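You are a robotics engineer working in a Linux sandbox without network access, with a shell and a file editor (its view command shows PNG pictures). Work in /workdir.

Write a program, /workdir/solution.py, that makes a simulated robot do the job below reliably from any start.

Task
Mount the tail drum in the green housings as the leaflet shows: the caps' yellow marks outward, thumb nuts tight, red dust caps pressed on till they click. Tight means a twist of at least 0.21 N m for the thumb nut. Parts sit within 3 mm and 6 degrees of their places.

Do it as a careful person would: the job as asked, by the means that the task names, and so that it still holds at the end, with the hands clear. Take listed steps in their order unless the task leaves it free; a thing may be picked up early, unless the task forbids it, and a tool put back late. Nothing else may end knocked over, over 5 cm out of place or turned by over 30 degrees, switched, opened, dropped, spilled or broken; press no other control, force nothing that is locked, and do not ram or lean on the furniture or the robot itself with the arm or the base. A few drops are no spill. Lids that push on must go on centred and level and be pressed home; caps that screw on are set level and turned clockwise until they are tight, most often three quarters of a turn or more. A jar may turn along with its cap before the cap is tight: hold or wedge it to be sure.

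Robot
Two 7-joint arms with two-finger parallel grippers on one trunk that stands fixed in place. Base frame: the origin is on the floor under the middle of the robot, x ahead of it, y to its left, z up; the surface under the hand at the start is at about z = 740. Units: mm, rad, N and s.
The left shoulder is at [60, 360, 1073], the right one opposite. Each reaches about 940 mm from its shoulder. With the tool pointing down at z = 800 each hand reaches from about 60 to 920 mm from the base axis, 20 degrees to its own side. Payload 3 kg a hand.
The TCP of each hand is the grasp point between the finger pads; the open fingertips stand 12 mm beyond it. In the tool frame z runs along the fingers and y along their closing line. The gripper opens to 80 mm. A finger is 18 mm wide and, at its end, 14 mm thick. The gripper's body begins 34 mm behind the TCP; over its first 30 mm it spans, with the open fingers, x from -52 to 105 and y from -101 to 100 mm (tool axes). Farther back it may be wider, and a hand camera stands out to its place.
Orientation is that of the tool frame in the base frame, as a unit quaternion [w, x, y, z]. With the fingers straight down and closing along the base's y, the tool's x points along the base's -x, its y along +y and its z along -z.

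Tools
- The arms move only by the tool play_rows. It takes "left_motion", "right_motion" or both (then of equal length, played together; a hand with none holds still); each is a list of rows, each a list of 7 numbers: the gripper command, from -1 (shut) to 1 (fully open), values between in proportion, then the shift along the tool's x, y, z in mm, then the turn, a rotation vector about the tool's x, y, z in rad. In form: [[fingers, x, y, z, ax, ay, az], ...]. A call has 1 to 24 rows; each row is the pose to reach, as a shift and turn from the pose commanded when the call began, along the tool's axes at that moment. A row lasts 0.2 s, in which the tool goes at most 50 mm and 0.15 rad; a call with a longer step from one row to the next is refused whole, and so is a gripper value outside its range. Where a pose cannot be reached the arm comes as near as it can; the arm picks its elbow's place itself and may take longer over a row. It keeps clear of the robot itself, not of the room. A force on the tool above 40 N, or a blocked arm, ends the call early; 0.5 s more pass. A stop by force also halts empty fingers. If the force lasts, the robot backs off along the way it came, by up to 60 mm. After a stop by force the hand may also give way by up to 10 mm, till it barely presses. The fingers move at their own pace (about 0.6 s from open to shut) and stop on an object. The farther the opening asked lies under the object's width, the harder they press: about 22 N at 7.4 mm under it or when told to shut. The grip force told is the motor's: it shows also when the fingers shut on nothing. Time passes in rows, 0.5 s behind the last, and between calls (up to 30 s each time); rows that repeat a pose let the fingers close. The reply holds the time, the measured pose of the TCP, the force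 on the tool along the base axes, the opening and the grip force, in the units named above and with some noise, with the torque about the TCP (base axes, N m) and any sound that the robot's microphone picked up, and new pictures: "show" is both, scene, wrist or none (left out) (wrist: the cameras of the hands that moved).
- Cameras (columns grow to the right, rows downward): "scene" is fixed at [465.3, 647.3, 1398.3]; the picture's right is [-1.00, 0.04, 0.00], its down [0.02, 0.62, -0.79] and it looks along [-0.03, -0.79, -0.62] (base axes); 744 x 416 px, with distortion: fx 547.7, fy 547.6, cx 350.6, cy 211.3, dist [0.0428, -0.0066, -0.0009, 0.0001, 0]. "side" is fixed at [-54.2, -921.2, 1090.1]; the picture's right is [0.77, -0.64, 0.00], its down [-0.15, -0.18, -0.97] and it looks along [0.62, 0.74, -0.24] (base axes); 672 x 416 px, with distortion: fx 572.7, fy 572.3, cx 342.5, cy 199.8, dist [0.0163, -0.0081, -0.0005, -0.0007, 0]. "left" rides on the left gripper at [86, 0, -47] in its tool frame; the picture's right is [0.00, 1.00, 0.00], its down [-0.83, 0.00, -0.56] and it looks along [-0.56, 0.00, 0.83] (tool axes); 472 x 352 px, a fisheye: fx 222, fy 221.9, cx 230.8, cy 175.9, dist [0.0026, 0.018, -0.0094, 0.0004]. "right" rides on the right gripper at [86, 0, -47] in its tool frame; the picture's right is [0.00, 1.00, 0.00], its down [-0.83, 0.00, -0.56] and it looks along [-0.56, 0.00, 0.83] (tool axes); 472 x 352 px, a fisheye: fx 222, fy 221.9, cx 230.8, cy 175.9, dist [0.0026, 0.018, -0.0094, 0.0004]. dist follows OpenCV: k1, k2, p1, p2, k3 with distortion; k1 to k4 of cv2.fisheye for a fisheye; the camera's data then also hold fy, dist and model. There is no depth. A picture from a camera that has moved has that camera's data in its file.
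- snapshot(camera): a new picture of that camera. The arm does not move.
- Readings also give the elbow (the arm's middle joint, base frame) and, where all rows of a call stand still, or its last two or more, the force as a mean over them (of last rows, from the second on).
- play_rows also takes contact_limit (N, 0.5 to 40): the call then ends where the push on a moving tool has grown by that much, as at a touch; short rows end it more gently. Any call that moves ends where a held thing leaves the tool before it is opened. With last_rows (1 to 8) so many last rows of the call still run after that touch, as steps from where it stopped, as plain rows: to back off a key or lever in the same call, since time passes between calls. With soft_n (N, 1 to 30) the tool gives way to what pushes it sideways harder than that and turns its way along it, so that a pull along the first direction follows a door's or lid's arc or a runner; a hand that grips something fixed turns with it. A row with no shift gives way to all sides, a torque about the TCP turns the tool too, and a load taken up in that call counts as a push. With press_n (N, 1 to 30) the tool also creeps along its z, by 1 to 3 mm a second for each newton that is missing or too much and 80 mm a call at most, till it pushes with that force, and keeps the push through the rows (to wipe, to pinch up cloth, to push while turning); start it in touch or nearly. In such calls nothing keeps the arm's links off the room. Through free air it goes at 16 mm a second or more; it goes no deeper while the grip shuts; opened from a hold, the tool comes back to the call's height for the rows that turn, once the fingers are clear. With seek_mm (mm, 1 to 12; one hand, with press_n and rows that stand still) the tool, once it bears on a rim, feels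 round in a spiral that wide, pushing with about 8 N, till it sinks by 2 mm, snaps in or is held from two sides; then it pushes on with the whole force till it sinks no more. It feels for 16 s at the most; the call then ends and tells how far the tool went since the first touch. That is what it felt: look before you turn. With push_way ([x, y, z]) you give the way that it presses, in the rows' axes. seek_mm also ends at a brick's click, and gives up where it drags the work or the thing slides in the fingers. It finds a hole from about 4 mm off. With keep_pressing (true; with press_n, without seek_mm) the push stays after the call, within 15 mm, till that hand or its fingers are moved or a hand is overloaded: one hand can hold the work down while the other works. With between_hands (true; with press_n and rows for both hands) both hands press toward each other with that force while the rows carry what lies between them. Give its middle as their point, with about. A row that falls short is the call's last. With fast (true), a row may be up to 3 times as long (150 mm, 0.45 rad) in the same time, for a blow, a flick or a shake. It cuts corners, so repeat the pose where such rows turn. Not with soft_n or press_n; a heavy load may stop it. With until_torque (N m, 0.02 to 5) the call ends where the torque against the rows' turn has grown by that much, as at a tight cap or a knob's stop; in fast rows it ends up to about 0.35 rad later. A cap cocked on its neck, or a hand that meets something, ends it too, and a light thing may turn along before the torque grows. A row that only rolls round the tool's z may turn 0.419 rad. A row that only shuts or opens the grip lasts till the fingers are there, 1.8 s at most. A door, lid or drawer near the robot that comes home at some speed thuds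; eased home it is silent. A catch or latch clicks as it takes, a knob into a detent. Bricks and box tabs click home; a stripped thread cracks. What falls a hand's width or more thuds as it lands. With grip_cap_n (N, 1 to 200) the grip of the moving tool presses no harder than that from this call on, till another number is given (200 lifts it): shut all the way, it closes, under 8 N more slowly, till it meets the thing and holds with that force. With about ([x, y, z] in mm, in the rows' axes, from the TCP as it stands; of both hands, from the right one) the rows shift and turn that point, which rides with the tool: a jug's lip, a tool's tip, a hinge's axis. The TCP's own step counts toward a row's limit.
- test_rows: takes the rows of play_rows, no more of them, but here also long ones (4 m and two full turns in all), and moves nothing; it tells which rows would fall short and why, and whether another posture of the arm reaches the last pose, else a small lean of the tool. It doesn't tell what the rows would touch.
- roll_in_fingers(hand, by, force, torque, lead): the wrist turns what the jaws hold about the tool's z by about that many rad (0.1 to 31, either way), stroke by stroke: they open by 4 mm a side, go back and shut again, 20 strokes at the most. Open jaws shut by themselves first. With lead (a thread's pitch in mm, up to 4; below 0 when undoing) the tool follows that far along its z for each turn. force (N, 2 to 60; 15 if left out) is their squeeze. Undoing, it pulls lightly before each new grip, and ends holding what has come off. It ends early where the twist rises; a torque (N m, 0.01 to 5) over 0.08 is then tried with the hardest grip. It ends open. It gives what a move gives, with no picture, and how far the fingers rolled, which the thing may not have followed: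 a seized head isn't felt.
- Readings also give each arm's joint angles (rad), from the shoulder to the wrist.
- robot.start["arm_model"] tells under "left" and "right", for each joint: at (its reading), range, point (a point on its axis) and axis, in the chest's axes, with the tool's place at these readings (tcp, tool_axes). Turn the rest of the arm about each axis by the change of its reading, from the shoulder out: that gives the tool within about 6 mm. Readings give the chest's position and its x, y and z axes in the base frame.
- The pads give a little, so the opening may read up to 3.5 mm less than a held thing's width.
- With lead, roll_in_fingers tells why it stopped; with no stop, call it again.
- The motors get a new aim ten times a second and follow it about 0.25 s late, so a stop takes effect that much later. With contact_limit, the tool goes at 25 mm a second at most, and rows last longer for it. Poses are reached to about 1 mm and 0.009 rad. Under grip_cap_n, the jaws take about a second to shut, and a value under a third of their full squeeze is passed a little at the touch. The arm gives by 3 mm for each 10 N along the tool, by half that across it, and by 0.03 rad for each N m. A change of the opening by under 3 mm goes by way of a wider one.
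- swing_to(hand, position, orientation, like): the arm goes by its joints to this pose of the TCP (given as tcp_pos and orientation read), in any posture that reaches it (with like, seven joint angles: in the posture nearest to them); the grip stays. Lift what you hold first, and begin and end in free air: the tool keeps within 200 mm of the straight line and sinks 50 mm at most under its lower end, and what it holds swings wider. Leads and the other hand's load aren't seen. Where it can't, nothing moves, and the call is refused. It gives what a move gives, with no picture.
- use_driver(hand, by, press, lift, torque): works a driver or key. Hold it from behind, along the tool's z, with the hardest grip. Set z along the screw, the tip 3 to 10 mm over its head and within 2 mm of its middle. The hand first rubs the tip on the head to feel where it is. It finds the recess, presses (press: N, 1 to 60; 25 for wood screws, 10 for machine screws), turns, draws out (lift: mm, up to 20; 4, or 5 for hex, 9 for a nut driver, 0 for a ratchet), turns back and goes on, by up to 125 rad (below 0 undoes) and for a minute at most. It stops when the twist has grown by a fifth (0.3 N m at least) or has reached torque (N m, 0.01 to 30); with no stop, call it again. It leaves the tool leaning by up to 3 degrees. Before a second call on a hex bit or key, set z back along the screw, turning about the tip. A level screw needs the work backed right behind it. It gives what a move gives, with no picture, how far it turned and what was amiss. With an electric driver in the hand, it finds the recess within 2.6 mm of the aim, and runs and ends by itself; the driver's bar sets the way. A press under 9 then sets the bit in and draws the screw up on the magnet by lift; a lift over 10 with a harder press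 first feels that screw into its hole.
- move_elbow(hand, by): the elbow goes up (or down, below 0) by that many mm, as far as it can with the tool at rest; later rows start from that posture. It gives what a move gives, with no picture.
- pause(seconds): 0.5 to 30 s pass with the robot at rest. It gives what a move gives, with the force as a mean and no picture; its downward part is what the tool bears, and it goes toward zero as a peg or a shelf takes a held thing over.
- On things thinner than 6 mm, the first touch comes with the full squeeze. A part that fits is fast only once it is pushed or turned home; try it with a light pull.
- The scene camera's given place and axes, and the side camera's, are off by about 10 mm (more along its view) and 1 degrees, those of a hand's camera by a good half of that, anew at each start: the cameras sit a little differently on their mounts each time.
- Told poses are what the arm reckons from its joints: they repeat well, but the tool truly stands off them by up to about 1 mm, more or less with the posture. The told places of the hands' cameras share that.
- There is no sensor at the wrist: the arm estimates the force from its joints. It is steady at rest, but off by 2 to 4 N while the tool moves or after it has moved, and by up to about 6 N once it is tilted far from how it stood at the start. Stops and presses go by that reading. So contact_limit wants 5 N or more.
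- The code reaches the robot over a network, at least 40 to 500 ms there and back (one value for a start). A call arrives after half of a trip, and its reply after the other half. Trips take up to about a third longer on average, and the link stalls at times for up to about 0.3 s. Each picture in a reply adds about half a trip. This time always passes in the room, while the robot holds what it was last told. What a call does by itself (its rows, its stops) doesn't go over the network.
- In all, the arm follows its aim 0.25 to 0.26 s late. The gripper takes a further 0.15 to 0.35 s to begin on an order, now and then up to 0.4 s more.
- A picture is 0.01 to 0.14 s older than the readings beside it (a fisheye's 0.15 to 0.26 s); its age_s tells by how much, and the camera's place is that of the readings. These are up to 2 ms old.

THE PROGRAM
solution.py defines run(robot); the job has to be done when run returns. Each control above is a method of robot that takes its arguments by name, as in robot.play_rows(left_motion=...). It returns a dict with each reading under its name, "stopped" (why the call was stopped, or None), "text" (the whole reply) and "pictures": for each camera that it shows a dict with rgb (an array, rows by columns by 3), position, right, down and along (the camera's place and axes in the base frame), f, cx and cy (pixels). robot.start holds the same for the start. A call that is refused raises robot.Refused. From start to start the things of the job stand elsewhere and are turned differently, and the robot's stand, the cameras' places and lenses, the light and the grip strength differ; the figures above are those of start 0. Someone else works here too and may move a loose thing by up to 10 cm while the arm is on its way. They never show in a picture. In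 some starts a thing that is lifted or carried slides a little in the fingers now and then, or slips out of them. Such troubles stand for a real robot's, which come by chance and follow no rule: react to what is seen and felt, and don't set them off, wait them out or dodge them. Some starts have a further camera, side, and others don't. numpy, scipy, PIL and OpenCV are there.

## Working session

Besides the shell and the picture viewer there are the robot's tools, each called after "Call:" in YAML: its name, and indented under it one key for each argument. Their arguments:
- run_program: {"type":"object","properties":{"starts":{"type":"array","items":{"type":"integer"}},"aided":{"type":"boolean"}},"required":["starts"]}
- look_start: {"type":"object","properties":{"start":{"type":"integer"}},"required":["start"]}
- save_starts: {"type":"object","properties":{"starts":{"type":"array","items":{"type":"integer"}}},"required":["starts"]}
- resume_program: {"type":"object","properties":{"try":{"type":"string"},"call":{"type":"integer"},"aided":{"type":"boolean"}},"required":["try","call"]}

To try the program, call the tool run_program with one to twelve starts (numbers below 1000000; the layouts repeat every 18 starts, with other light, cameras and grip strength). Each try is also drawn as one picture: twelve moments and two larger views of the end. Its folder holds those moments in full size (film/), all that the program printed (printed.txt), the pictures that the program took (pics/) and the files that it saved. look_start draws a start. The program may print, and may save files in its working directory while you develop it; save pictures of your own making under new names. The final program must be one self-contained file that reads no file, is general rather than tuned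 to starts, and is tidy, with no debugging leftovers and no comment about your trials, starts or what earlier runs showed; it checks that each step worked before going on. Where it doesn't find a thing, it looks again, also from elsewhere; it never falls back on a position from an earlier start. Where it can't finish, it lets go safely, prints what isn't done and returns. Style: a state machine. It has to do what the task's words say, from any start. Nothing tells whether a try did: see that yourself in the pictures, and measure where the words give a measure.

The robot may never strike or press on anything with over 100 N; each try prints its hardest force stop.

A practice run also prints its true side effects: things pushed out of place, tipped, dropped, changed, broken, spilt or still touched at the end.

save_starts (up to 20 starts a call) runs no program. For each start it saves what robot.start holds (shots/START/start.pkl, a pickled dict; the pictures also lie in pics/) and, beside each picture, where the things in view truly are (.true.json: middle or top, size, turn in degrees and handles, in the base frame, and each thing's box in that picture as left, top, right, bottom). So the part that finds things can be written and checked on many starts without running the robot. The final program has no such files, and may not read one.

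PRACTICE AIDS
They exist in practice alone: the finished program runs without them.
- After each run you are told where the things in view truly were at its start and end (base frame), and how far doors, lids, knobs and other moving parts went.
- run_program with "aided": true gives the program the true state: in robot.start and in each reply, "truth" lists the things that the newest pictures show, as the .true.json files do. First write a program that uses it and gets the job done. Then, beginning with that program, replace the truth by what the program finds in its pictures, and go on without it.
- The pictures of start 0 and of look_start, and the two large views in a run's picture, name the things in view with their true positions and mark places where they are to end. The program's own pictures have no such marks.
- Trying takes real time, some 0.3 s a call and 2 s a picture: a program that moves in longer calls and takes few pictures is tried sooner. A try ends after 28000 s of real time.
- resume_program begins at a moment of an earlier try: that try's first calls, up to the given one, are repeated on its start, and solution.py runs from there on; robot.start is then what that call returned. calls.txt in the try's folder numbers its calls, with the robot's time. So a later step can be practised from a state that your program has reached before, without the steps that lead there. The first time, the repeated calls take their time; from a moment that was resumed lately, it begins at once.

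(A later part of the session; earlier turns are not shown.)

```bash
cd /workdir && cat src/k_job.py src/e_find.py src/c_parts.py
```

```text
# ---------------------------------------------------------------- the job

SIDES = (1, -1)
NUTS = [Seat("nut", side, stud) for side in SIDES for stud in (-1, 1)]
TRIES_PER_STEP, TRIES_IN_ALL = 4, 20


class State(Enum):
    SURVEY = "finding the base and the parts"
    DRUM = "taking up the drum"
    SHAFT = "putting the shaft through the drum"
    RINGS = "putting on the spacers and bearings"
    SEAT = "setting the drum into the housings"
    DISCS = "fitting the end discs"
    CAPS = "fitting the caps"
    NUTS = "fitting and tightening the thumb nuts"
    DUST_CAPS = "pressing on the dust caps"
    INSPECT = "the last look at the work"
    RECOVER = "looking round again"
    FINISH = "letting go and clearing the hands"
    END = "nothing"


class Job:
    """The state machine: each state does one piece of work, checks it, and names the next state."""

    def __init__(self, robot):
        self.hands = Hands(robot)
        self.stack = Stack(self.hands)
        self.tight, self.inspected, self.troubles = set(), False, []
        self.states = {
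            State.SURVEY: self.survey, State.DRUM: self.take_drum, State.SHAFT: self.insert_shaft,
            State.RINGS: self.thread_ring, State.SEAT: self.seat_drum, State.DISCS: self.fit_disc,
            State.CAPS: self.fit_cap, State.NUTS: self.fit_nut, State.DUST_CAPS: self.fit_dust_cap,
            State.INSPECT: self.inspect, State.RECOVER: self.recover, State.FINISH: self.finish,
        }

    def run(self):
        state = State.SURVEY
        while state is not State.END:
            try:
                state = self.states[state]() or self.due()
            except Trouble as trouble:
                print(f"While {state.value}: {trouble}.")
                state = self.after_trouble(state)

    def after_trouble(self, state):
        self.troubles.append((self.due(), self.progress()))
        if state is State.FINISH:
            return State.END
        if self.troubles.count(self.troubles[-1]) > TRIES_PER_STEP or len(self.troubles) > TRIES_IN_ALL:
            return State.FINISH
        return State.RECOVER if self.hands.bench else State.SURVEY

    # ---- what is done and what is left

    def progress(self):
        bench = self.hands.bench
        return len(bench.mounted) + len(self.tight) if bench and bench.mounted else len(self.stack.rings)

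    def empty_seats(self, kind):
        return [Seat(kind, side) for side in SIDES if Seat(kind, side) not in self.hands.bench.mounted]

    def left_to_do(self):
        """The states whose work is not done, in the leaflet's order."""
        bench, stack = self.hands.bench, self.stack
        if bench is None:
            return [state for state in State if state not in (State.RECOVER, State.FINISH, State.END)]
        loose = Seat("shaft") not in bench.mounted
        open_work = {
            State.DRUM: loose and not stack.holder.holds("drum"),
            State.SHAFT: loose and stack.shaft is None,
            State.RINGS: loose and len(stack.rings) < 4,
            State.SEAT: Seat("drum") not in bench.mounted,
            State.DISCS: self.empty_seats("disc"),
            State.CAPS: self.empty_seats("cap"),
            State.NUTS: len(self.tight) < len(NUTS),
            State.DUST_CAPS: self.empty_seats("dust cap"),
            State.INSPECT: not self.inspected,
        }
        return [state for state, is_open in open_work.items() if is_open]

    def due(self):
        return (self.left_to_do() + [State.FINISH])[0]

    def still_loose(self):
        """How many parts of each kind should lie on the bench."""
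        used = [seat.kind for seat in self.hands.bench.mounted] + [arm.held.kind for arm in self.hands.arms if arm.held]
        if "shaft" not in used:
            used += [kind for kind, _ in self.stack.rings] + ["shaft"] * (self.stack.shaft is not None)
        return {kind: count - used.count(kind) for kind, count in COUNTS.items()}

    def arms_for(self, seat):
        """The arms that can work at this seat with ease, that of its own side first."""
        arms = sorted(self.hands.arms, key=lambda arm: -arm.sign * seat.side)
        tool = Pose(self.hands.bench.base(seat.pose.p) + 20 * EZ, DOWN)
        return arms[:1] + [arm for arm in arms[1:] if arm.stretch(tool) < FULL_STRETCH - 35]

    # ---- the states

    def survey(self):
        base = self.hands.locate_base()
        self.hands.calibrate(base)
        self.hands.bench = Bench(base)
        self.hands.look_round(self.hands.arms, COUNTS)

    def take_drum(self):
        hands, stack = self.hands, self.stack
        for kind in ("shaft", *RINGS):
            if len(hands.bench.lying(kind)) < self.still_loose()[kind]:
                raise Trouble(f"a {kind} is not in sight")
            for part in hands.bench.lying(kind):
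                hands.bring_near(part, stack.feeder, gone=hands.bench.lying("drum") + hands.bench.lying("shaft"))
        hands.fetch("drum", [stack.holder])
        stack.settle()
        stack.present()

    def insert_shaft(self):
        self.hands.fetch("shaft", [self.stack.feeder])
        self.stack.insert_shaft()

    def thread_ring(self):
        stack = self.stack
        kind, end = next(place for place in RING_ORDER if place not in stack.rings)
        stack.set_shaft()
        self.hands.fetch(kind, [stack.feeder], lambda part: end == FAR or not part.upright)
        stack.thread(end)

    def seat_drum(self):
        if self.stack.holder.holds("drum"):
            seat_drum(self.hands, self.stack)
        confirm_drum(self.hands, self.stack.holder)

    def fit_disc(self):
        """The first disc then backs its bearing while the second bearing is pushed in."""
        seat = self.empty_seats("disc")[0]
        arms = self.arms_for(seat)
        for arm in [arm for arm in arms if not arm.held][:1]:
            push_bearing(self.hands, arm, seat.side)
        mount_disc(self.hands, self.hands.fetch("disc", arms), seat)

    def fit_cap(self):
        seat = self.empty_seats("cap")[0]
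        mount_cap(self.hands, self.hands.fetch("cap", self.arms_for(seat)), seat)

    def fit_nut(self):
        seat = next(seat for seat in NUTS if seat not in self.tight)
        arm = self.arms_for(seat)[0]
        if seat not in self.hands.bench.mounted:
            arm = self.hands.fetch("nut", self.arms_for(seat))
            start_nut(self.hands, arm, seat)
        tighten_nut(self.hands, arm, seat)
        self.tight.add(seat)

    def fit_dust_cap(self):
        seat = self.empty_seats("dust cap")[0]
        mount_dust_cap(self.hands, self.hands.fetch("dust cap", self.arms_for(seat)), seat)

    def inspect(self):
        """Looks over each housing; what is not on its seat becomes open work again."""
        mounted = self.hands.bench.mounted
        for side in SIDES:
            arm = self.arms_for(Seat("cap", side))[0]
            site = Site(self.hands, arm, Seat("cap", side).pose, [-side * np.pi / 2])
            arm.set_opening(80)
            for seat in [seat for seat in mounted if seat.side == side and seat.kind in ("nut", "dust cap")]:
                mounted.remove(seat)
                self.tight.discard(seat)
                site.confirm(seat, 100, [1, 1, 2, 2, 2, 0.01])
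                self.tight |= {seat} & set(NUTS)
        self.inspected = True

    def recover(self):
        """Lifts the hands clear and looks anew for the base and for the parts that are left."""
        hands, stack = self.hands, self.stack
        hands.stand_clear()
        if stack.holder.holds("drum"):
            wanted = {kind: count for kind, count in self.still_loose().items() if kind in ("shaft", *RINGS)}
            hands.look_round([stack.feeder], wanted, len(self.troubles))
        else:
            self.stack = Stack(hands)
            hands.look_round(hands.arms, self.still_loose(), len(self.troubles))

    def finish(self):
        left = self.left_to_do()
        print("Not done: " + "; ".join(state.value for state in left) + "." if left else "The tail drum is mounted.")
        self.hands.stand_clear()
        for arm in reversed(self.hands.arms):
            if arm.held:
                self.hands.put_down(arm, arm)
            arm.travel(arm.home)
        return State.END


def run(robot):
    Job(robot).run()


# ---------------------------------------------------------------- finding things

COUNTS = {"drum": 1, "shaft": 1, "spacer": 2, "bearing": 2, "disc": 2, "cap": 2, "nut": 4, "dust cap": 2}
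TINTS = {"drum": "black", "shaft": "grey", "spacer": "brass", "bearing": "steel", "disc": "blue",
         "cap": "green", "nut": "brass", "dust cap": "red"}
# How a part can rest: the height of its origin over the bench, and whether its z is upright.
RESTS = {
    "drum": ((28, False), (46.5, False)),
    "shaft": ((28, False), (8, False)),
    "spacer": ((13, False), (12.5, True)),
    "bearing": ((20, False), (7, True)),
    "disc": ((40, False), (4, True)),
    "cap": ((0, True),),
    "nut": ((7.5, True),),
    "dust cap": ((8, True),),
}
CELL = 3.0
FAN = np.array([level(angle)[:2] for angle in np.arange(20) * np.pi / 10])


@dataclass(eq=False)
class Part:
    """A part of the kit where it was last seen."""
    kind: str
    pose: Pose
    merit: float = 1.0

    @property
    def shape(self):
        return SHAPES[self.kind]

    @property
    def upright(self):
        return abs(self.pose.axis[2]) > 0.7

    @property
    def round(self):
        """Whether the part is the same from all sides."""
        return not has_yaw(self.kind, self.upright)


def resting(kind, spot, height, upright, yaw):
    place = [spot[0], spot[1], BENCH + height]
    return Pose(place, turn(yaw * EZ)) if upright else Pose.along(place, level(yaw))


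def floor_grid(centre, half):
    xs, ys = (c + np.arange(-h, h + 1, CELL) for c, h in zip(centre, half))
    return np.stack([*np.meshgrid(xs, ys, indexing="ij"), np.full((len(xs), len(ys)), BENCH)], -1)


def plan_view(views, points, tints):
    """The tints at the points as the views agree on them, the nearer views counting more."""
    total, weights = np.zeros((*points.shape[:-1], len(tints))), np.full(points.shape[:-1], 1e-3)
    for view in views:
        pixels = view.project(points)
        weight = sample(view.clear, pixels) * (250 / np.linalg.norm(points - view.pose.p, axis=-1).clip(200)) ** 4
        total += weight[..., None] * np.stack([sample(view.tints[tint], pixels) for tint in tints], -1)
        weights += weight
    return np.moveaxis(total / weights[..., None], -1, 0).astype(np.float32)


def best_views(views, point, count=4):
    """The nearest views that show this place."""
    around = point + np.array([[0, 0, 0], [12, 0, 0], [-12, 0, 0], [0, 12, 0], [0, -12, 0]])
    showing = [view for view in views if sample(view.clear, view.project(around)).mean() > 0.7]
    showing.sort(key=lambda view: norm(view.pose.p - point))
    return [view for view in showing[:count] if norm(view.pose.p - point) < 1.6 * norm(showing[0].pose.p - point)]


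def outline(pixels, margin):
    """Evenly spread points on the convex outline of each set of pixels, moved out by the margin."""
    corners = np.take_along_axis(pixels, (pixels @ FAN.T).argmax(1)[..., None], 1) + margin * FAN
    corners = np.concatenate([corners, corners[:, :1]], 1)
    run = np.linalg.norm(np.diff(corners, axis=1, prepend=corners[:, :1]), axis=-1).cumsum(1)
    lanes = 2 * np.arange(len(pixels))[:, None]
    known, wanted = (run / run[:, -1:] + lanes).ravel(), np.arange(0.5, 40) / 40 + lanes
    return np.stack([np.interp(wanted, known, corners[..., k].ravel()) for k in (0, 1)], -1)


def colour_match(kind, poses, views):
    """For each pose: how much more of the part's colour lies in its outline than round it, and the wood round it."""
    points = np.array([pose(SHAPES[kind].core) for pose in poses])
    sums = np.zeros((5, len(poses)))
    for view in views:
        pixels = view.project(points)
        around = outline(pixels, 1.5 + 3 * view.focal[0] / norm(view.pose.p - poses[0].p))
        inner, outer = sample(view.clear, pixels), sample(view.clear, around)
        own = view.tints[TINTS[kind]]
        sums += [(sample(own, pixels) * inner).sum(1), inner.sum(1), (sample(own, around) * outer).sum(1),
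                 (sample(view.tints["wood"], around) * outer).sum(1), outer.sum(1)]
    return sums[0] / (sums[1] + 3) - sums[2] / (sums[4] + 1), sums[3] / (sums[4] + 1)


def has_yaw(kind, upright):
    return kind == "cap" or not upright


def footprint_peaks(kind, rest, grid, views):
    """Places and yaws at which the part's footprint matches its colour in the plan view, the best first."""
    own = plan_view(views, grid + EZ * (rest[0] or FLANGE), [TINTS[kind]])[0]
    shape = SHAPES[kind]
    reach = CELL * (np.abs(shape.core).max() // CELL + 6)
    window = floor_grid((0, 0), (reach, reach)) + EZ * (rest[0] or FLANGE - 3)
    yaws, scores = np.arange(0, 180, 7.5) * DEG if has_yaw(kind, rest[1]) else [0.0], []
    for yaw in yaws:
        gap = shape.gap(resting(kind, (0, 0), *rest, yaw).inv(window))
        inner, outer = ramp(gap, 1.5, -1.5), ramp(gap, 2, 5) * ramp(gap, 14, 11)
        scores.append(cv2.filter2D(own, -1, (inner / inner.sum() - outer / outer.sum()).astype(np.float32)))
    score, turned = np.max(scores, 0), np.argmax(scores, 0)
    peaks = map(tuple, np.argwhere((score == ndimage.maximum_filter(score, 9)) & (score > 0.12)))
    return [(grid[peak], yaws[turned[peak]]) for peak in sorted(peaks, key=lambda peak: -score[peak])]


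def slide_onto(kind, rest, spot, yaw, views):
    """The resting pose near this spot and yaw whose outline best holds the part's colour."""
    yaws = (0, -1, 1) if has_yaw(kind, rest[1]) else (0,)
    moves = np.array(list(itertools.product((0, -1, 1), (0, -1, 1), yaws))) * [3, 3, 8 * DEG]
    state = np.array([spot[0], spot[1], yaw])
    for share in (1, 0.7, 0.5, 0.3):
        trials = state + moves * share
        poses = [resting(kind, trial, *rest, trial[2]) for trial in trials]
        contrast, wood = colour_match(kind, poses, views)
        best = contrast.argmax()
        state = trials[best]
    return poses[best], contrast[best] * ramp(wood[best], 0, 0.6)


def marks_outward(pose, views):
    """The cap's pose, turned end for end if its yellow marks are on the other side."""
    strip = np.array([[x, 13.7, FLANGE] for x in (-54, -46, -38, -30, 30, 38, 46, 54)])
    options = [pose, Pose(pose.p, pose.R @ turn(np.pi * EZ))]
    return max(options, key=lambda option: plan_view(views, option(strip), ["brass"]).mean())


def fit_resting(kind, guess, views, off=3.0):
    """Fits a part that rests at a known height."""
    upright = abs(guess.axis[2]) > 0.7
    if kind == "cap":
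        guess = marks_outward(guess, views)
    swing = 0.01 if upright and kind != "cap" else 2.5 * off
    reaches = [reach for reach in (9, 7, 5, 4, 3, 2, 1.5, 1.5) if reach < 2 * off]
    return fit(SHAPES[kind], guess, views, [off, off, 0.4, 0.3, 0.3, swing], reaches=reaches)


def appraise(kind, guess, views, off=3.0):
    """The part as fitted near the guess, with a merit from its colour and its edges."""
    result = fit_resting(kind, guess, views, off)
    contrast, wood = colour_match(kind, [result.pose], views)
    return Part(kind, result.pose, float(np.sqrt(max(contrast[0], 0) * ramp(wood[0], 0, 0.6)) * result.support))


def find_parts(kind, views, centre, half, ignore=lambda spot: False):
    """Parts of one kind in a rectangle of the bench, the likeliest first."""
    grid, found = floor_grid(centre, half), []
    for rest in RESTS[kind]:
        trials = []
        for spot, yaw in [peak for peak in footprint_peaks(kind, rest, grid, views) if not ignore(peak[0])][:24]:
            near = best_views(views, spot + EZ * rest[0])
            if near:
                trials.append((*slide_onto(kind, rest, spot, yaw, near), yaw, near))
        for pose, colour, yaw, near in sorted(trials, key=lambda trial: -trial[1])[:2 * COUNTS[kind] + 4]:
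            if colour > 0.1:
                guesses = [pose]
                if kind in ("spacer", "bearing") and not rest[1]:
                    guesses += [slide_onto(kind, rest, pose.p, yaw + k * 36 * DEG, near)[0] for k in range(1, 5)]
                found += [appraise(kind, guess, near) for guess in guesses]
    return distinct(found)


def distinct(parts):
    """The parts without the poorer of any two that would fill the same room."""
    kept = []
    for part in sorted(parts, key=lambda part: -part.merit):
        points = part.pose(part.shape.core)
        if not any(np.mean(other.shape.gap(other.pose.inv(points)) < 3) > 0.2 for other in kept):
            kept.append(part)
    return kept


def best_pattern(views, grid, yaws, pattern):
    """The score and pose at which a pattern best matches the plan view; pattern(x, y) gives tints with their areas."""
    window, best = floor_grid((0, 0), (261, 261)), (0, None)
    plans = plan_view(views, grid, [tint for tint, _ in pattern(0, 0)])
    for yaw in yaws:
        x, y, _ = np.moveaxis(window @ turn(yaw * EZ), -1, 0)
        score = np.prod([cv2.filter2D(plan, -1, area.astype(np.float32) / area.sum())
                         for plan, (_, area) in zip(plans, pattern(x, np.abs(y)))], 0)
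        if score.max() > best[0]:
            best = score.max(), Pose(grid.reshape(-1, 3)[score.argmax()], turn(yaw * EZ))
    return best


def find_base(views):
    """The base plate with its two housings, its y toward the robot's left."""
    score, place = best_pattern(views, floor_grid((550, 0), (400, 500)) + EZ * (AXIS_HEIGHT - 8), np.arange(-88, 90, 4) * DEG,
                                lambda x, y: [("green", (abs(x) < 58) & (abs(y - HOUSING_Y) < 16)), ("grey", (abs(x) < 45) & (y < 35))])
    if score < 0.3:
        return None
    near = best_views(views, place.p, 6)
    return fit(BASE, place.shifted(8 * EZ), near, [6, 6, 0.5, 0.2, 0.2, 4], reaches=(8, 6, 4, 3, 2, 1.5))


def find_leaflet(views, base):
    """The pose of the leaflet that stands behind the base, or None."""
    def foot(x, y):
        return [("grey", (abs(x - 18) < 15) & (y < 205)), ("wood", (abs(x + 18) < 15) & (y < 205)),
                ("wood", (abs(x - 12) < 12) & (abs(y - 238) < 14))]
    score, place = best_pattern(views, floor_grid(base.p[:2] + [200, 0], (160, 400)), np.arange(-30, 31, 2) * DEG, foot)
    if score < 0.15:
        return None
    return fit(LEAFLET, place @ Pose(R=turn(LEAFLET_LEAN * EY)), views, [8, 12, 0.3, 0.1, 0.5, 2], place.R,
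               reaches=(8, 6, 4, 3, 2)).pose


# ---------------------------------------------------------------- the parts of the kit

AXIS_HEIGHT = 44.0                  # of the drum's axis and the housings' tops, over the bench
HOUSING_Y, STUD_X, STUD_TOP = 75.8, 46.0, 37.5
GROOVE_Y = 83.3
FLANGE, NIPPLE_TOP = 22.0, 45.5     # over the cap's foot


def base_shape():
    """The plate with both housings; the origin is the middle of the drum's axis, which is y."""
    shape, floor = Shape(), -38.0
    inner, outer = HOUSING_Y - 16, HOUSING_Y + 16
    shape.box([-70, -115, -AXIS_HEIGHT], [70, 115, floor])
    shape.line(*[[70 * a, 115 * b, floor] for a, b in ((1, 1), (1, -1), (-1, -1), (-1, 1), (1, 1))])
    outline = ((58, inner), (13.7, inner), (13.7, 64), (20.2, 64), (20.2, 79), (23.2, 79), (23.2, 87.6),
               (20.2, 87.6), (20.2, outer), (58, outer), (58, inner))
    for b in (-1, 1):
        shape.box([-58, b * inner, floor], [58, b * outer, -23.2])
        for radius, y in ((13.7, inner), (13.7, 64), (20.2, 79), (20.2, 87.6), (20.2, outer)):
            shape.arc([0, b * y, 0], radius, EX, -EZ, 0, np.pi)
        for y in (inner, outer):
            shape.line([-58, b * y, 0], [-58, b * y, floor], [58, b * y, floor], [58, b * y, 0])
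        for a in (-1, 1):
            shape.box([a * 20.2, b * inner, floor], [a * 58, b * outer, 0])
            shape.line(*[[a * x, b * y, 0] for x, y in outline])
            shape.line([a * 58, b * inner, floor], [a * 58, b * outer, floor])
            shape.cylinder(4, 0, STUD_TOP, 0.8, at=(a * STUD_X, b * HOUSING_Y), rims=(1,))
    return shape


def cap_shape():
    """A housing cap; the origin is the middle of its foot, the yellow marks are on its +y side."""
    shape, hump = Shape(), 31.0
    start = np.arcsin(FLANGE / hump)
    waist = hump * np.cos(start)
    for a in (-1, 1):
        shape.box([a * 20, -16, 0], [a * 58, 16, FLANGE]).arc([a * STUD_X, 0, FLANGE], 4.55)
        shape.line(*[[a * x, y, FLANGE] for x, y in ((waist, -16), (58, -16), (58, 16), (waist, 16), (waist, -16))])
        shape.line([a * 21, -16, 0], [a * 58, -16, 0], [a * 58, 16, 0], [a * 21, 16, 0])
        shape.line([a * 58, 11.5, FLANGE], [a * 25, 11.5, FLANGE], [a * 25, 16, FLANGE])
        shape.arc([0, a * 16, 0], hump, EX, EZ, start, np.pi - start)
        for y in (-16, 16):
            shape.line([a * 58, y, 0], [a * 58, y, FLANGE])
    shape.box([-21, -16, 14], [21, 16, 22.5]).box([-13, -16, 20], [13, 16, 28.5])
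    return shape.cylinder(3.1, 36, NIPPLE_TOP, 1, rims=(1,))


def hand_shape(opening):
    """The gripper in its tool's axes."""
    shape, gap = Shape(), opening / 2
    for side in (-1, 1):
        for thick, near, far, low, high in ((9, 0, 14, -10, 12), (9, 3, 19, -17, -9), (10, 8, 26, -25, -16),
                                            (12, 14, 32, -36, -24)):
            shape.box([-thick, side * (gap + near), low], [thick, side * (gap + far), high])
    return shape.box([-33, -101, -34], [33, 101, -110]).box([-52, -35, -34], [33, 35, -110])


CAMERA_BODY = Shape().box([30, -32, -34], [105, 32, -85])
BASE = base_shape()
LEAFLET = Shape().box([0, -212, 0], [120, 212, 300]).line([0, -212, 300], [0, -212, 0], [0, 212, 0], [0, 212, 300])
LEAFLET_LEAN = 28 * DEG
SIZES = {"drum": (28, 38.2), "shaft": (8, 78), "spacer": (13, 12.5), "bearing": (20, 7), "disc": (23, 4),
         "cap": (58, 16), "nut": (14, 7.5), "dust cap": (7, 8)}     # radius and half length
SHAPES = {
    "drum": Shape().cylinder(28, -38.2, 38.2, 2).ring(22.3, -38.2, 38.2).ring(8, -38.2, 38.2),
    "shaft": Shape().cylinder(8, -78, 78, 1.4, rims=()).ring(8, -76, 76).ring(6.8, -78, 78),
    "spacer": Shape().cylinder(13, -12.5, 12.5, 1.2, rims=()).ring(13, -11.3, 11.3).ring(11.8, -12.5, 12.5)
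    .ring(9.4, -12.5, 12.5),
    "bearing": Shape().cylinder(20, -7, 7, 0.75).ring(16.7, -7, 7).ring(11.35, -7, 7).ring(9.25, -7, 7),
    "disc": Shape().cylinder(22.7, -4, 4),
    "cap": cap_shape(),
    "nut": Shape().cylinder(14, -2.5, 7.5, 0.6).ring(4.45, 7.5).cylinder(8, -7.5, -2.5, rims=(0,)),
    "dust cap": Shape().cylinder(6.9, -8, 6).cylinder(4.5, 6, 8, rims=(1,)),
}
```

```bash
cd /workdir && ls runs/028_start40 runs/027_start40 | head -60; cat runs/028_start40/calls.txt | tail -32 | cut -c1-250; grep -n "roll_in\|TROUBLE\|STATE NUTS\|find v.*nut" runs/027_start40/printed.txt | cut -c1-330
```

```text
runs/027_start40:
calls.txt
ck_108.pkl
ck_129.pkl
ck_14.pkl
ck_155.pkl
ck_166.pkl
ck_183.pkl
ck_190.pkl
ck_210.pkl
ck_217.pkl
ck_248.pkl
ck_273.pkl
ck_296.pkl
ck_314.pkl
ck_355.pkl
ck_392.pkl
ck_399.pkl
ck_409.pkl
ck_42.pkl
ck_452.pkl
ck_504.pkl
ck_512.pkl
ck_540.pkl
ck_547.pkl
ck_563.pkl
ck_579.pkl
ck_61.pkl
ck_613.pkl
ck_625.pkl
ck_85.pkl
film
film.png
log.pkl
pics
printed.txt
solution.py

runs/028_start40:
calls.txt
film
film.png
log.pkl
printed.txt
solution.py
374 1124.3 s roll_in_fingers
375 1124.4 s snapshot
376 1125.8 s play_rows
377 1158.0 s roll_in_fingers
378 1158.0 s snapshot
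379 1159.6 s play_rows
380 1160.4 s play_rows
381 1220.4 s roll_in_fingers
382 1222.0 s play_rows
383 1278.1 s roll_in_fingers
384 1279.5 s play_rows
385 1280.9 s play_rows
386 1282.3 s play_rows
387 1283.7 s play_rows
388 1285.3 s play_rows
389 1287.5 s play_rows
390 1289.1 s play_rows
391 1290.2 s play_rows
392 1291.5 s play_rows
393 1293.4 s play_rows
394 1294.8 s play_rows
395 1296.6 s play_rows
396 1298.0 s play_rows
397 1299.4 s play_rows
398 1300.8 s play_rows
399 1302.4 s play_rows
400 1304.7 s play_rows
401 1306.3 s play_rows
402 1307.3 s play_rows
403 1308.7 s play_rows
404 1310.5 s play_rows
405 1311.9 s play_rows
66:TROUBLE While fitting the end discs: the left bearing does not go in against its lip. t335 call 183 views 85
83:TROUBLE While fitting the end discs: the left bearing does not go in against its lip. t379 call 210 views 97
142:STATE NUTS t553 call 314 j [[-0.4, -0.6, 0.1], [0.6, 0.3, -0.1]]
152:   find v134 left near nut [-0.13  0.19  6.86] 0.72
153:   find v134 left near nut [0.07 0.18 6.67] 0.72
154:   find v134 left near nut None 0.39
155:   [334 t655] roll_in_fingers  ['fingers rolled: 20.246', 'strokes: 7']
156:   find v135 left near nut None 0.17
157:   find v135 left near nut [-0.95 -0.56  3.82] 0.70
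158:   find v135 left near nut [-1.04 -0.26  3.63] 0.71
159:   [337 t722] roll_in_fingers  ['fingers rolled: 15.708', 'strokes: 6']
160:   find v136 left near nut None 0.20
161:   find v136 left near nut [-1.15 -0.78  0.79] 0.75
162:   find v136 left near nut [-1.23 -0.5   0.59] 0.75
163:   [340 t768] roll_in_fingers  ['fingers rolled: 7.453', 'strokes: 4']
164:   find v137 left near nut None 0.25
165:   find v137 left near nut [0.23 0.34 1.06] 0.64
166:   find v137 left near nut [-0.06  0.28  0.85] 0.63
167:   [343 t849] roll_in_fingers  ['fingers rolled: 8.203', 'strokes: 8']
168:   find v138 left near nut None 0.26
169:   find v138 left near nut None 0.27
170:   find v138 left near nut [-0.98  0.73 -0.75] 0.74
171:   [346 t869] roll_in_fingers  ['fingers rolled: 3.997', 'strokes: 3']
172:   find v139 left near nut None 0.28
173:   find v139 left near nut [-1.14 -0.93  0.7 ] 0.77
174:   find v139 left near nut [-1.36 -0.59  0.44] 0.77
175:   [349 t918] roll_in_fingers  ['fingers rolled: 6.859', 'strokes: 4']
176:   find v140 left near nut None 0.38
177:   find v140 left near nut [-1.13  1.04  0.9 ] 0.80
178:   find v140 left near nut [-1.14  0.86  0.78] 0.82
179:   [352 t950] roll_in_fingers the twist at the wrist rose to the torque asked for ['fingers rolled: 3.683', 'strokes: 4']
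180:   find v141 left near nut None 0.30
181:   find v141 left near nut None 0.20
182:   find v141 left near nut [-1.54  0.34  0.06] 0.77
183:   [354 t958] roll_in_fingers  ['fingers rolled: 1.204', 'strokes: 2']
184:STATE NUTS t960 call 355 j [[-0.0, 0.4, 0.6], [0.2, -0.7, -0.5]]
193:   find v146 left far nut [-0.53  1.04  7.19] 0.64
194:   find v146 left far nut [-0.18  1.03  6.88] 0.63
195:   find v146 left far nut None 0.31
196:   [371 t1057] roll_in_fingers  ['fingers rolled: 20.071', 'strokes: 7']
197:   find v147 left far nut None 0.17
198:   find v147 left far nut [-0.39  0.05  3.33] 0.71
199:   find v147 left far nut [-0.46  0.21  3.21] 0.71
200:   [374 t1124] roll_in_fingers  ['fingers rolled: 15.708', 'strokes: 6']
201:   find v148 left far nut None 0.18
202:   find v148 left far nut [-0.75  0.01  0.47] 0.74
203:   find v148 left far nut [-0.82  0.16  0.36] 0.73
204:   [377 t1158] roll_in_fingers  ['fingers rolled: 6.091', 'strokes: 3']
205:   find v149 left far nut None 0.23
206:   find v149 left far nut [-0.47 -0.18  0.02] 0.70
207:   find v149 left far nut [-0.65 -0.07 -0.23] 0.72
208:   [380 t1202] roll_in_fingers  ['fingers rolled: 3.997', 'strokes: 4']
209:   find v150 left far nut None 0.36
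210:   find v150 left far nut None 0.26
211:   find v150 left far nut [-0.66  0.89 -0.07] 0.82
212:   [383 t1225] roll_in_fingers  ['fingers rolled: 3.997', 'strokes: 3']
213:   find v151 left far nut None 0.29
214:   find v151 left far nut [0.01 0.45 0.11] 0.68
215:   find v151 left far nut [-0.28  0.47 -0.1 ] 0.69
216:   [386 t1255] roll_in_fingers  ['fingers rolled: 4.032', 'strokes: 4']
217:   find v152 left far nut None 0.23
218:   find v152 left far nut [-0.02  0.38  0.12] 0.78
219:   find v152 left far nut [-0.17  0.46 -0.04] 0.79
220:   [389 t1300] roll_in_fingers  ['fingers rolled: 4.171', 'strokes: 5']
221:   find v153 left far nut None 0.35
222:   find v153 left far nut None 0.24
223:   find v153 left far nut [-0.65  0.21 -0.72] 0.76
224:TROUBLE While fitting and tightening the thumb nuts: the left far nut does not come tight. t1303 call 392 views 154
228:STATE NUTS t1316 call 399 j [[0.0, -0.1, 0.5], [0.2, -0.3, -0.3]]
230:   find v162 left far nut None 0.29
231:   find v162 left far nut [0.31 0.02 0.5 ] 0.80
232:   find v162 left far nut [ 0.29 -0.3   0.21] 0.81
233:   [406 t1359] roll_in_fingers the twist at the wrist rose to the torque asked for ['fingers rolled: 4.328', 'strokes: 4']
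234:   find v163 left far nut None 0.39
235:   find v163 left far nut [0.27 0.24 0.14] 0.82
236:   find v163 left far nut [0.25 0.14 0.06] 0.82
237:   [408 t1368] roll_in_fingers  ['fingers rolled: 1.204', 'strokes: 2']
238:STATE NUTS t1370 call 409 j [[-0.1, 0.6, 0.7], [0.1, -0.7, -0.4]]
249:   find v168 right near nut [-0.43  0.1   6.59] 0.71
250:   find v168 right near nut [-0.2   0.1   6.41] 0.71
251:   find v168 right near nut None 0.40
252:   [431 t1476] roll_in_fingers  ['fingers rolled: 17.628', 'strokes: 7']
253:   find v169 right near nut None 0.22
254:   find v169 right near nut [-0.44  0.57  4.27] 0.75
255:   find v169 right near nut None 0.18
256:   [434 t1544] roll_in_fingers  ['fingers rolled: 15.708', 'strokes: 6']
257:   find v170 right near nut None 0.27
258:   find v170 right near nut [-0.51  0.87  1.21] 0.76
259:   find v170 right near nut [-0.58  0.71  1.06] 0.77
260:   [437 t1601] roll_in_fingers  ['fingers rolled: 9.704', 'strokes: 5']
261:   find v171 right near nut None 0.27
262:   find v171 right near nut None 0.21
263:   find v171 right near nut [-1.7   0.6  -0.52] 0.78
264:   [440 t1624] roll_in_fingers  ['fingers rolled: 3.997', 'strokes: 3']
265:   find v172 right near nut None 0.34
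266:   find v172 right near nut None 0.22
267:   find v172 right near nut [-0.87  0.7  -1.19] 0.73
268:   [443 t1648] roll_in_fingers  ['fingers rolled: 3.997', 'strokes: 3']
269:   find v173 right near nut None 0.31
270:   find v173 right near nut None 0.19
271:   find v173 right near nut [-1.79  0.19 -0.81] 0.76
272:   [446 t1681] roll_in_fingers  ['fingers rolled: 3.997', 'strokes: 4']
273:   find v174 right near nut None 0.37
274:   find v174 right near nut None 0.19
275:   find v174 right near nut [-1.62  0.6  -0.02] 0.84
276:   [449 t1709] roll_in_fingers the twist at the wrist rose to the torque asked for ['fingers rolled: 1.152', 'strokes: 2']
277:   find v175 right near nut None 0.24
278:   find v175 right near nut None 0.18
279:   find v175 right near nut [-2.14 -0.02 -0.48] 0.78
280:   [451 t1718] roll_in_fingers  ['fingers rolled: 1.204', 'strokes: 2']
281:STATE NUTS t1720 call 452 j [[-0.7, -0.7, 0.4], [0.5, 0.2, 0.0]]
294:   find v183 right far nut [-0.18  0.36  7.41] 0.66
295:   find v183 right far nut [0.07 0.36 7.21] 0.66
296:   find v183 right far nut [-0.92  0.51 -0.85] 0.40
297:   [483 t1841] roll_in_fingers  ['fingers rolled: 17.628', 'strokes: 7']
298:   find v184 right far nut [-0.04  0.57  5.29] 0.77
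299:   find v184 right far nut [-0.1   0.45  5.19] 0.78
300:   find v184 right far nut None 0.28
301:   [486 t1908] roll_in_fingers  ['fingers rolled: 15.708', 'strokes: 6']
302:   find v185 right far nut None 0.19
303:   find v185 right far nut [-0.06  0.47  2.17] 0.74
304:   find v185 right far nut [-0.14  0.27  1.99] 0.75
305:   [489 t1985] roll_in_fingers  ['fingers rolled: 14.434', 'strokes: 7']
306:   find v186 right far nut None 0.27
307:   find v186 right far nut [-0.77  0.87  0.84] 0.66
308:   find v186 right far nut [-0.46  0.54  0.41] 0.73
309:   [492 t2037] roll_in_fingers  ['fingers rolled: 7.138', 'strokes: 5']
310:   find v187 right far nut None 0.28
311:   find v187 right far nut [-1.1  -0.01  0.27] 0.74
312:   find v187 right far nut [-1.13  0.04  0.23] 0.73
313:   [495 t2062] roll_in_fingers  ['fingers rolled: 5.236', 'strokes: 3']
314:   find v188 right far nut None 0.31
315:   find v188 right far nut None 0.17
316:   find v188 right far nut [-1.22 -0.01 -0.  ] 0.71
317:   [498 t2096] roll_in_fingers  ['fingers rolled: 3.997', 'strokes: 4']
318:   find v189 right far nut None 0.30
319:   find v189 right far nut [-1.29  0.75  0.86] 0.66
320:   find v189 right far nut [-1.05  0.24  0.49] 0.65
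321:   [501 t2141] roll_in_fingers  ['fingers rolled: 7.383', 'strokes: 4']
322:   find v190 right far nut None 0.29
323:   find v190 right far nut None 0.19
324:   find v190 right far nut [-1.29  0.49 -0.35] 0.71
325:TROUBLE While fitting and tightening the thumb nuts: the right far nut does not come tight. t2144 call 504 views 191
331:STATE NUTS t2158 call 512 j [[-0.1, 0.1, 0.6], [-0.1, -0.2, 0.1]]
333:   find v199 right far nut None 0.30
334:   find v199 right far nut [ 0.38 -0.96 -0.31] 0.78
335:   find v199 right far nut [ 0.38 -0.74 -0.54] 0.79
336:   [519 t2192] roll_in_fingers  ['fingers rolled: 3.997', 'strokes: 3']
337:   find v200 right far nut None 0.30
338:   find v200 right far nut None 0.18
339:   find v200 right far nut [-0.02  0.11 -1.07] 0.73
340:   [522 t2216] roll_in_fingers  ['fingers rolled: 3.997', 'strokes: 3']
341:   find v201 right far nut None 0.39
342:   find v201 right far nut None 0.16
343:   find v201 right far nut [-0.58 -0.   -0.37] 0.63
344:   [525 t2240] roll_in_fingers  ['fingers rolled: 3.997', 'strokes: 3']
345:   find v202 right far nut None 0.30
346:   find v202 right far nut [-0.69  0.73  0.47] 0.71
347:   find v202 right far nut [ 0.29 -0.32 -0.62] 0.69
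348:   [528 t2274] roll_in_fingers  ['fingers rolled: 3.997', 'strokes: 4']
349:   find v203 right far nut None 0.27
350:   find v203 right far nut [0.02 0.54 0.31] 0.78
351:   find v203 right far nut [-0.13  0.23  0.03] 0.81
352:   [531 t2316] roll_in_fingers  ['fingers rolled: 4.869', 'strokes: 4']
353:   find v204 right far nut None 0.33
354:   find v204 right far nut None 0.21
355:   find v204 right far nut [-1.06 -0.11 -0.19] 0.72
356:   [534 t2341] roll_in_fingers  ['fingers rolled: 3.997', 'strokes: 3']
357:   find v205 right far nut None 0.30
358:   find v205 right far nut [-0.44  0.9   0.54] 0.63
359:   find v205 right far nut [-0.23  0.45  0.08] 0.66
360:   [537 t2388] roll_in_fingers  ['fingers rolled: 5.55', 'strokes: 4']
361:   find v206 right far nut None 0.34
362:   find v206 right far nut None 0.21
363:   find v206 right far nut [ 0.08  0.26 -1.19] 0.68
364:TROUBLE While fitting and tightening the thumb nuts: the right far nut does not come tight. t2391 call 540 views 207
368:STATE NUTS t2404 call 547 j [[-0.0, -0.2, 0.6], [-0.1, -0.5, 0.1]]
370:   find v215 right far nut None 0.27
371:   find v215 right far nut [ 0.02 -1.05  0.3 ] 0.78
372:   find v215 right far nut [ 0.01 -0.97  0.23] 0.79
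373:   [554 t2452] roll_in_fingers  ['fingers rolled: 5.341', 'strokes: 5']
374:   find v216 right far nut None 0.36
375:   find v216 right far nut None 0.26
376:   find v216 right far nut [-0.11  0.   -0.6 ] 0.59
377:   [557 t2483] roll_in_fingers  ['fingers rolled: 3.997', 'strokes: 4']
378:   find v217 right far nut None 0.34
379:   find v217 right far nut None 0.18
380:   find v217 right far nut [-0.75  0.2  -0.16] 0.71
381:   [560 t2514] roll_in_fingers the twist at the wrist rose to the torque asked for ['fingers rolled: 3.037', 'strokes: 3']
382:   find v218 right far nut None 0.31
383:   find v218 right far nut None 0.19
384:   find v218 right far nut [-0.57 -0.05 -0.64] 0.73
385:   [562 t2522] roll_in_fingers  ['fingers rolled: 1.204', 'strokes: 2']
414:   find v233 left near nut [ 0.07  1.15 -0.24] 0.71
416:   find v234 left far nut [ 0.26  0.5  -0.93] 0.64
420:   find v236 right far nut [ 0.26 -0.08 -0.64] 0.77
422:   find v237 right near nut [ 0.    0.2  -0.57] 0.82
```

```bash
cd /workdir && cat src/i_drum.py; cat br.py; cat lc.py
```

```text
# ---------------------------------------------------------------- building the drum in the air

NEAR, FAR = -1, 1           # the ends of the shaft, as seen from the robot
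SHAFT_END, DRUM_END, FINGER_SIDE = SIZES["shaft"][1], SIZES["drum"][1], 9.0
RING_ORDER = [(kind, end) for kind in RINGS for end in (NEAR, FAR)]
STICK_OUT = -8.0            # the shaft's middle while its near tip has to show beyond each ring
FLUSH = 0.8                 # the shaft's middle when its near tip is flush with the bearing
BEARINGS_APART = 146.0      # between their middles, so that they pass the housings' lips
STATION_POSTURE = [-0.2, 0.4, 0.6, 2.2, 1.75, 1.2, -1.05]
CHAMFERS = {"shaft": 2.0, "bearing": 0.8}
AIM_OFFSETS = ((0, 0), (-1.2, 0), (1.2, 0), (0, 1.2), (0, -1.2), (-2.4, 0), (2.4, 0))   # level and upright, try by try


def likeness(a, b):
    """1 for two equal pictures, 0 for two that have nothing in common."""
    return 1 - np.mean((a - b) ** 2) / (a.var() + b.var() + (a.mean() - b.mean()) ** 2 + 20)


class Stack:
    """The drum, held level in one hand, while the other hand feeds parts onto its axis from the opposite side.

    The shaft slides freely in the drum, so a ring that misses it pushes it along without any force being felt.
    The holder's camera therefore watches the near end, and a ring is let go only if that end has stayed.
    """

    def __init__(self, hands):
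        self.hands, (self.holder, self.feeder) = hands, hands.arms
        self.shaft = None               # where the shaft's middle is along the axis
        self.rings = {}                 # the same for each ring, by its kind and end
        self.mismatch = np.zeros(3)     # from where the holder reckons the drum to where the feeder does
        self.end_on, self.misses = False, 0

    def station(self):
        """The holder's pose between the arms; for a ring that is held flat it turns the far end toward the feeder."""
        sign = self.holder.sign
        R = down(-sign * 100 * DEG) if self.end_on else down(0, 0, -sign * np.pi / 2)
        return Pose([max(510, self.hands.bench.base.p[0] - 110), 0, BENCH + 245], R)

    def settle(self):
        """Takes the bare drum to the station in a posture from which the holder can later go on without a swing."""
        place = self.station()
        self.holder.travel(Pose(place.p + 120 * self.holder.sign * EY, DOWN), step=30)
        self.holder.swing(place, STATION_POSTURE)

    def present(self):
        """Brings the drum to the station and gives its pose."""
        holder, place = self.holder, self.station()
        if not holder.pose.near(place, 5, 3):
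            holder.travel(place, place.p[2] - 10, look=True, step=30)
        return self.drum_pose(holder.look())

    def drum_pose(self, view):
        """The drum's pose in the holder's view, with its axis toward the far end."""
        def forward(held):
            return view.tool @ Pose.along(held.p, held.axis * np.sign(-held.axis[0]))
        return forward(self.holder.check_hold(view, self.pieces(forward(self.holder.held.pose), "drum")))

    def pieces(self, drum, but=None):
        """The shapes and poses of the drum and of all that is on it."""
        offsets = [("drum", 0.0), ("shaft", self.shaft)] + [(kind, at) for (kind, _), at in self.rings.items()]
        return [(SHAPES[kind], drum @ Pose(at * EZ)) for kind, at in offsets if at is not None and kind != but]

    def strip(self, radius, places):
        """The holder's picture of a cylinder round the axis, a row for each of these places along it."""
        view = self.holder.look()
        drum = self.drum_pose(view)
        arc = np.array([radius * level(heading(drum.inv(view.pose.p)) + angle) for angle in np.linspace(-55, 55, 25) * DEG])
        return sample(view.opponent, view.project(drum(arc + places[:, None, None] * EZ)))

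    def near_end_shift(self):
        """How far the chamfer of the outermost piece at the near end is off its place, or None if it is not seen."""
        kind = "bearing" if ("bearing", NEAR) in self.rings else "shaft"
        radius, half = SIZES[kind]
        shifts = np.arange(4.5, -5, -0.25)
        strip = self.strip(radius, self.rings.get(("bearing", NEAR), self.shaft) - half + CHAMFERS[kind] + shifts)
        change = np.linalg.norm(np.roll(strip, -1, 0) - np.roll(strip, 1, 0), axis=-1).mean(1) / (strip[..., 0].mean(1) + 40)
        edges = shifts[(change == ndimage.maximum_filter1d(change, 5)) & (change > 0.05) & (np.abs(shifts) < 3.1)]
        return edges[0] if len(edges) else None

    def near_tip(self, margin=0.0):
        """The brightness round the shaft's near tip; beyond a bearing it takes in the room that the tip would enter."""
        beyond = 3.5 if ("bearing", NEAR) in self.rings else -0.5
        places = self.shaft - SHAFT_END + np.arange(3.5 + margin, -beyond - margin - 0.1, -0.25)
        return self.strip(SIZES["shaft"][0], places)[..., 0]

    def tip_stayed(self, earlier):
        now = self.near_tip(1.5)
        return max(likeness(before, now[k:k + len(before)]) for before in earlier for k in range(len(now) - len(before) + 1)) > 0.7

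    def feeding_pose(self, held, drum, at):
        """The feeder's pose that has the held part on the axis, this far from the drum's middle."""
        entry = -np.sign(at) * drum.axis
        R = down(heading(drum.axis), 0, self.holder.sign * np.pi / 2)
        lead = R @ held.axis
        lead *= np.sign(held.axis[2] if abs(held.axis[2]) > 0.7 else lead @ entry)
        R = turn_between(lead, entry) @ R
        return Pose(drum(at * EZ) - R @ held.p, R)

    def meet(self, held, end):
        """Brings first the feeder and then the drum to the station; gives the drum's pose for the feeder."""
        self.end_on = abs(held.axis[2]) > 0.7
        place = self.station()
        gate = self.feeding_pose(held, Pose.along(place.p, -place.R[:, 0]), 60 * end) @ Pose(-170 * EZ)
        if not self.feeder.pose.near(gate, 220, 20):
            self.feeder.travel(gate, gate.p[2] - 10)
        return self.present().shifted(self.mismatch)

    def come_in(self, ready, drum, end):
        """Takes the feeder from beside the drum to a pose just beyond an end, the last of the way along the axis."""
        outside = ready.shifted(8 * end * drum.axis)
        corner = outside @ Pose(-55 * EZ)
        self.feeder.play(between(self.feeder.pose, corner, 30) + between(corner, outside, 15) + [outside] * 2)
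        self.feeder.move(ready, step=4, look=True)

    def withdraw(self, drum, end, length=10):
        """Takes the feeder off along the axis and then back."""
        clear = self.feeder.pose.shifted(end * length * drum.axis)
        self.feeder.play(between(self.feeder.pose, clear, 8) + between(clear, clear @ Pose(-80 * EZ), 30))

    def aim(self, drum, end, mouth):
        """Lines the held part up with the axis as the feeder's own camera sees it; gives the axis and the hold."""
        feeder, half = self.feeder, SIZES[self.feeder.held.kind][1]
        R = self.feeding_pose(feeder.held.pose, drum, end).R
        beside = drum(mouth * EZ) - 55 * R[:, 2]
        views = [feeder.move(Pose(beside + rise * EZ, R), step=30, look=True) for rise in (38, -38)]
        holds = [feeder.check_hold(view) for view in views]
        held = Pose((holds[0].p + holds[1].p) / 2 if norm(holds[0].p - holds[1].p) < 1 else holds[1].p, holds[1].R)
        holder = [(hand_shape(self.holder.width), self.holder.pose)]
        seen = Fit(drum, 0.0, 0)
        for _ in range(2):
            seen = fit(SHAPES["drum"], seen.pose, views, [2.5, 2.5, 2.5, 0.2, 0.2, 0.01], drum.R,
                       self.pieces(seen.pose, "drum") + holder)
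        if seen.support < 0.3:
            raise Trouble("the drum is not seen in the other hand")
        self.mismatch, axis = self.mismatch + seen.pose.p - drum.p, seen.pose
        if self.shaft is not None:
            along = Pose(self.shaft * EZ)
            axis = fit(SHAPES["shaft"], axis @ along, views, [0.7, 0.7, 0.7, 0.1, 0.1, 0.01], axis.R,
                       self.pieces(axis, "shaft") + holder, reaches=(3, 2, 1.5, 1.5)).pose @ along.inv
        axis = axis @ Pose([*AIM_OFFSETS[self.misses % len(AIM_OFFSETS)], 0])
        self.come_in(self.feeding_pose(held, axis, mouth + end * (half + 4)), axis, end)
        return axis, held

    def feed(self, held, axis, at, force=10.0):
        """Moves the held part along the axis to this place, or until it bears; gives where it got to."""
        self.feeder.feel(self.feeding_pose(held, axis, at), force, slack=4)
        return axis.inv((self.feeder.pose @ held).p)[2]

    def note_miss(self):
        self.misses += 1
        if self.misses % len(AIM_OFFSETS) == 0:
            raise Trouble(f"the {self.feeder.held.kind} does not find its way in")

    def insert_shaft(self):
        """Tries to feed the shaft into the drum as far as the fingers allow, and lets it go there."""
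        axis, held = self.aim(self.meet(self.feeder.held.pose, NEAR), NEAR, -DRUM_END)
        reached = self.feed(held, axis, -(DRUM_END + FINGER_SIDE + 5))
        if reached < -SHAFT_END:
            self.withdraw(axis, NEAR, max(reached + DRUM_END + SHAFT_END, 0) + 8)
            self.note_miss()
            return
        self.shaft, self.misses = reached, 0
        self.feeder.let_go()
        self.withdraw(axis, NEAR)

    def set_shaft(self):
        """Pushes the shaft to its place for the next ring, and looks that it is there."""
        flush = ("bearing", NEAR) in self.rings
        wanted = FLUSH if flush else STICK_OUT
        for doubt in (-20, 20, -20, 20, 0):
            if abs(self.shaft - wanted) > 2:
                self.push_shaft(wanted)
            shift = self.near_end_shift()
            if shift is None:
                self.shaft += doubt
            elif flush:
                self.rings["bearing", NEAR] += shift
                return
            else:
                self.shaft += shift
                if abs(self.shaft - wanted) <= 2:
                    return
        raise Trouble("the shaft's end is not seen where it should be")

    def push_shaft(self, wanted):
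        """Pushes the shaft along with the edge of a fingertip; a bearing at its near end comes to lie flush."""
        if self.feeder.held and self.feeder.held.upright:
            self.hands.put_down(self.feeder, self.feeder)
        end = np.sign(self.shaft - wanted)
        edge = Pose.along([end * FINGER_SIDE, self.feeder.width / 2 + 9, 11], end * EX + 0.14 * EZ)
        drum = self.meet(edge, end)
        self.come_in(self.feeding_pose(edge, drum, self.shaft + end * (SHAFT_END + 6)), drum, end)
        self.feed(edge, drum, wanted + end * (SHAFT_END - 1.5 * (wanted == FLUSH)), 10)
        self.withdraw(drum, end)
        self.shaft = wanted
        if ("bearing", NEAR) in self.rings:
            self.rings["bearing", NEAR] = wanted - SHAFT_END + SIZES["bearing"][1]

    def thread(self, end):
        """Tries to thread the ring that the feeder holds onto this end, and lets it go if it has passed."""
        kind, tip = self.feeder.held.kind, self.shaft + end * SHAFT_END
        half = SIZES[kind][1]
        if kind == "spacer":
            at = end * (DRUM_END + half + 0.5)
        else:
            at = tip + half + 5 if end == NEAR else self.rings["bearing", NEAR] + BEARINGS_APART
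        drum = self.meet(self.feeder.held.pose, end)
        earlier = [self.near_tip()]
        axis, held = self.aim(drum, end, tip)
        earlier.append(self.near_tip())
        reached = self.feed(held, axis, at)
        depth = end * (tip - reached) + half
        if depth < half + 1 or not self.tip_stayed(earlier):
            self.withdraw(axis, end, depth + 6)
            self.shaft -= end * max(depth, 3)
            self.note_miss()
            return
        self.misses = 0
        self.feeder.let_go()
        self.withdraw(axis, end)
        self.rings[kind, end] = reached
import sys,glob,re
W=int(sys.argv[2]) if len(sys.argv)>2 else 150
for d in sorted(glob.glob('/workdir/runs/'+sys.argv[1]+'*'),key=lambda d:(d.split('/')[-1][:3],int(d.split('start')[-1]))):
    L=[l.rstrip() for l in open(d+'/printed.txt') if l.strip()]
    st=[l for l in L if l.startswith('STATE')]
    print('==',d.split('/')[-1],st[-1].split(' j ')[0] if st else '', 'picks',sum(l.startswith('pick') for l in L),'failed',sum(l.startswith('pick') and ' False ' in l for l in L))
    n={}
    for i,l in enumerate(L):
        m=re.search(r'^(TROUBLE|While|Not done|The tail|FERRY|UNREACH|MISS|AGAIN|Traceback|\w*Error)|SLID|heard: (?!snap)|above|blocked',l)
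        if m:
            n[m[0]]=n.get(m[0],0)+1
            if n[m[0]]<=(7 if m[0]=='TROUBLE' else 4): print('  ',l[:W if m[0]!='FERRY' else 60])
    print('   counts',n)
# load a checkpoint offline: J=lc('024_start3',14)
from dv import *; load(globals()); exec(open('/workdir/dv2.py').read())
import sys as _s
_src=open('/workdir/hook.py').read()
exec(_src[_src.index('def named'):_src.index('_run=globals')])
class _R:
    start=pickle.load(open('/workdir/shots/0/start.pkl','rb')); Refused=Exception
LOG={'robot':_R()}
def lc(run,n):
    import types
    m=types.ModuleType('x')
    d=named(); d['reply',]=LOG['robot'].start
    class U(pickle.Unpickler):
        def persistent_load(s,k): return d[k]
        def find_class(s,mod,name): return globals()[name] if name in globals() and mod not in('numpy','builtins') and not mod.startswith('numpy') else super().find_class(mod,name)
    return U(open(f'/workdir/runs/{run}/ck_{n}.pkl','rb')).load()
```

```bash
cd /workdir && for d in runs/02[5-7]*; do echo "== $d $(grep -c 'roll_in' $d/printed.txt) $(grep -o 'at about [0-9.]* N m' $d/printed.txt | awk '{printf "%s ",$3}') asked:$(grep -c 'torque asked' $d/printed.txt)"; done; grep -h "roll_in" runs/02[5-7]*/printed.txt | sed 's/\[[0-9]* t[0-9]*\]//; s/[0-9.]\+/N/g' | sort | uniq -c | sort -rn | cut -c1-400
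```

```text
== runs/025_start0 0  asked:0
== runs/026_start19 16  asked:4
== runs/026_start20 16  asked:4
== runs/026_start21 16  asked:4
== runs/026_start24 0  asked:0
== runs/026_start26 16  asked:6
== runs/026_start29 0  asked:0
== runs/026_start30 16  asked:4
== runs/026_start31 16  asked:6
== runs/026_start33 16  asked:4
== runs/026_start35 16  asked:5
== runs/027_start36 16  asked:5
== runs/027_start40 43  asked:4
== runs/027_start41 16  asked:4
== runs/027_start42 0  asked:0
== runs/027_start43 16  asked:4
== runs/027_start45 18  asked:4
== runs/027_start46 16  asked:4
== runs/027_start47 16  asked:4
== runs/027_start50 32  asked:5
== runs/027_start52 18  asked:5
    242     roll_in_fingers  ['fingers rolled: N', 'strokes: N']
     76     roll_in_fingers the twist at the wrist rose to the torque asked for ['fingers rolled: N', 'strokes: N']
      1     roll_in_fingers the arm has no room for the strokes ['fingers rolled: N', 'strokes: N']
```

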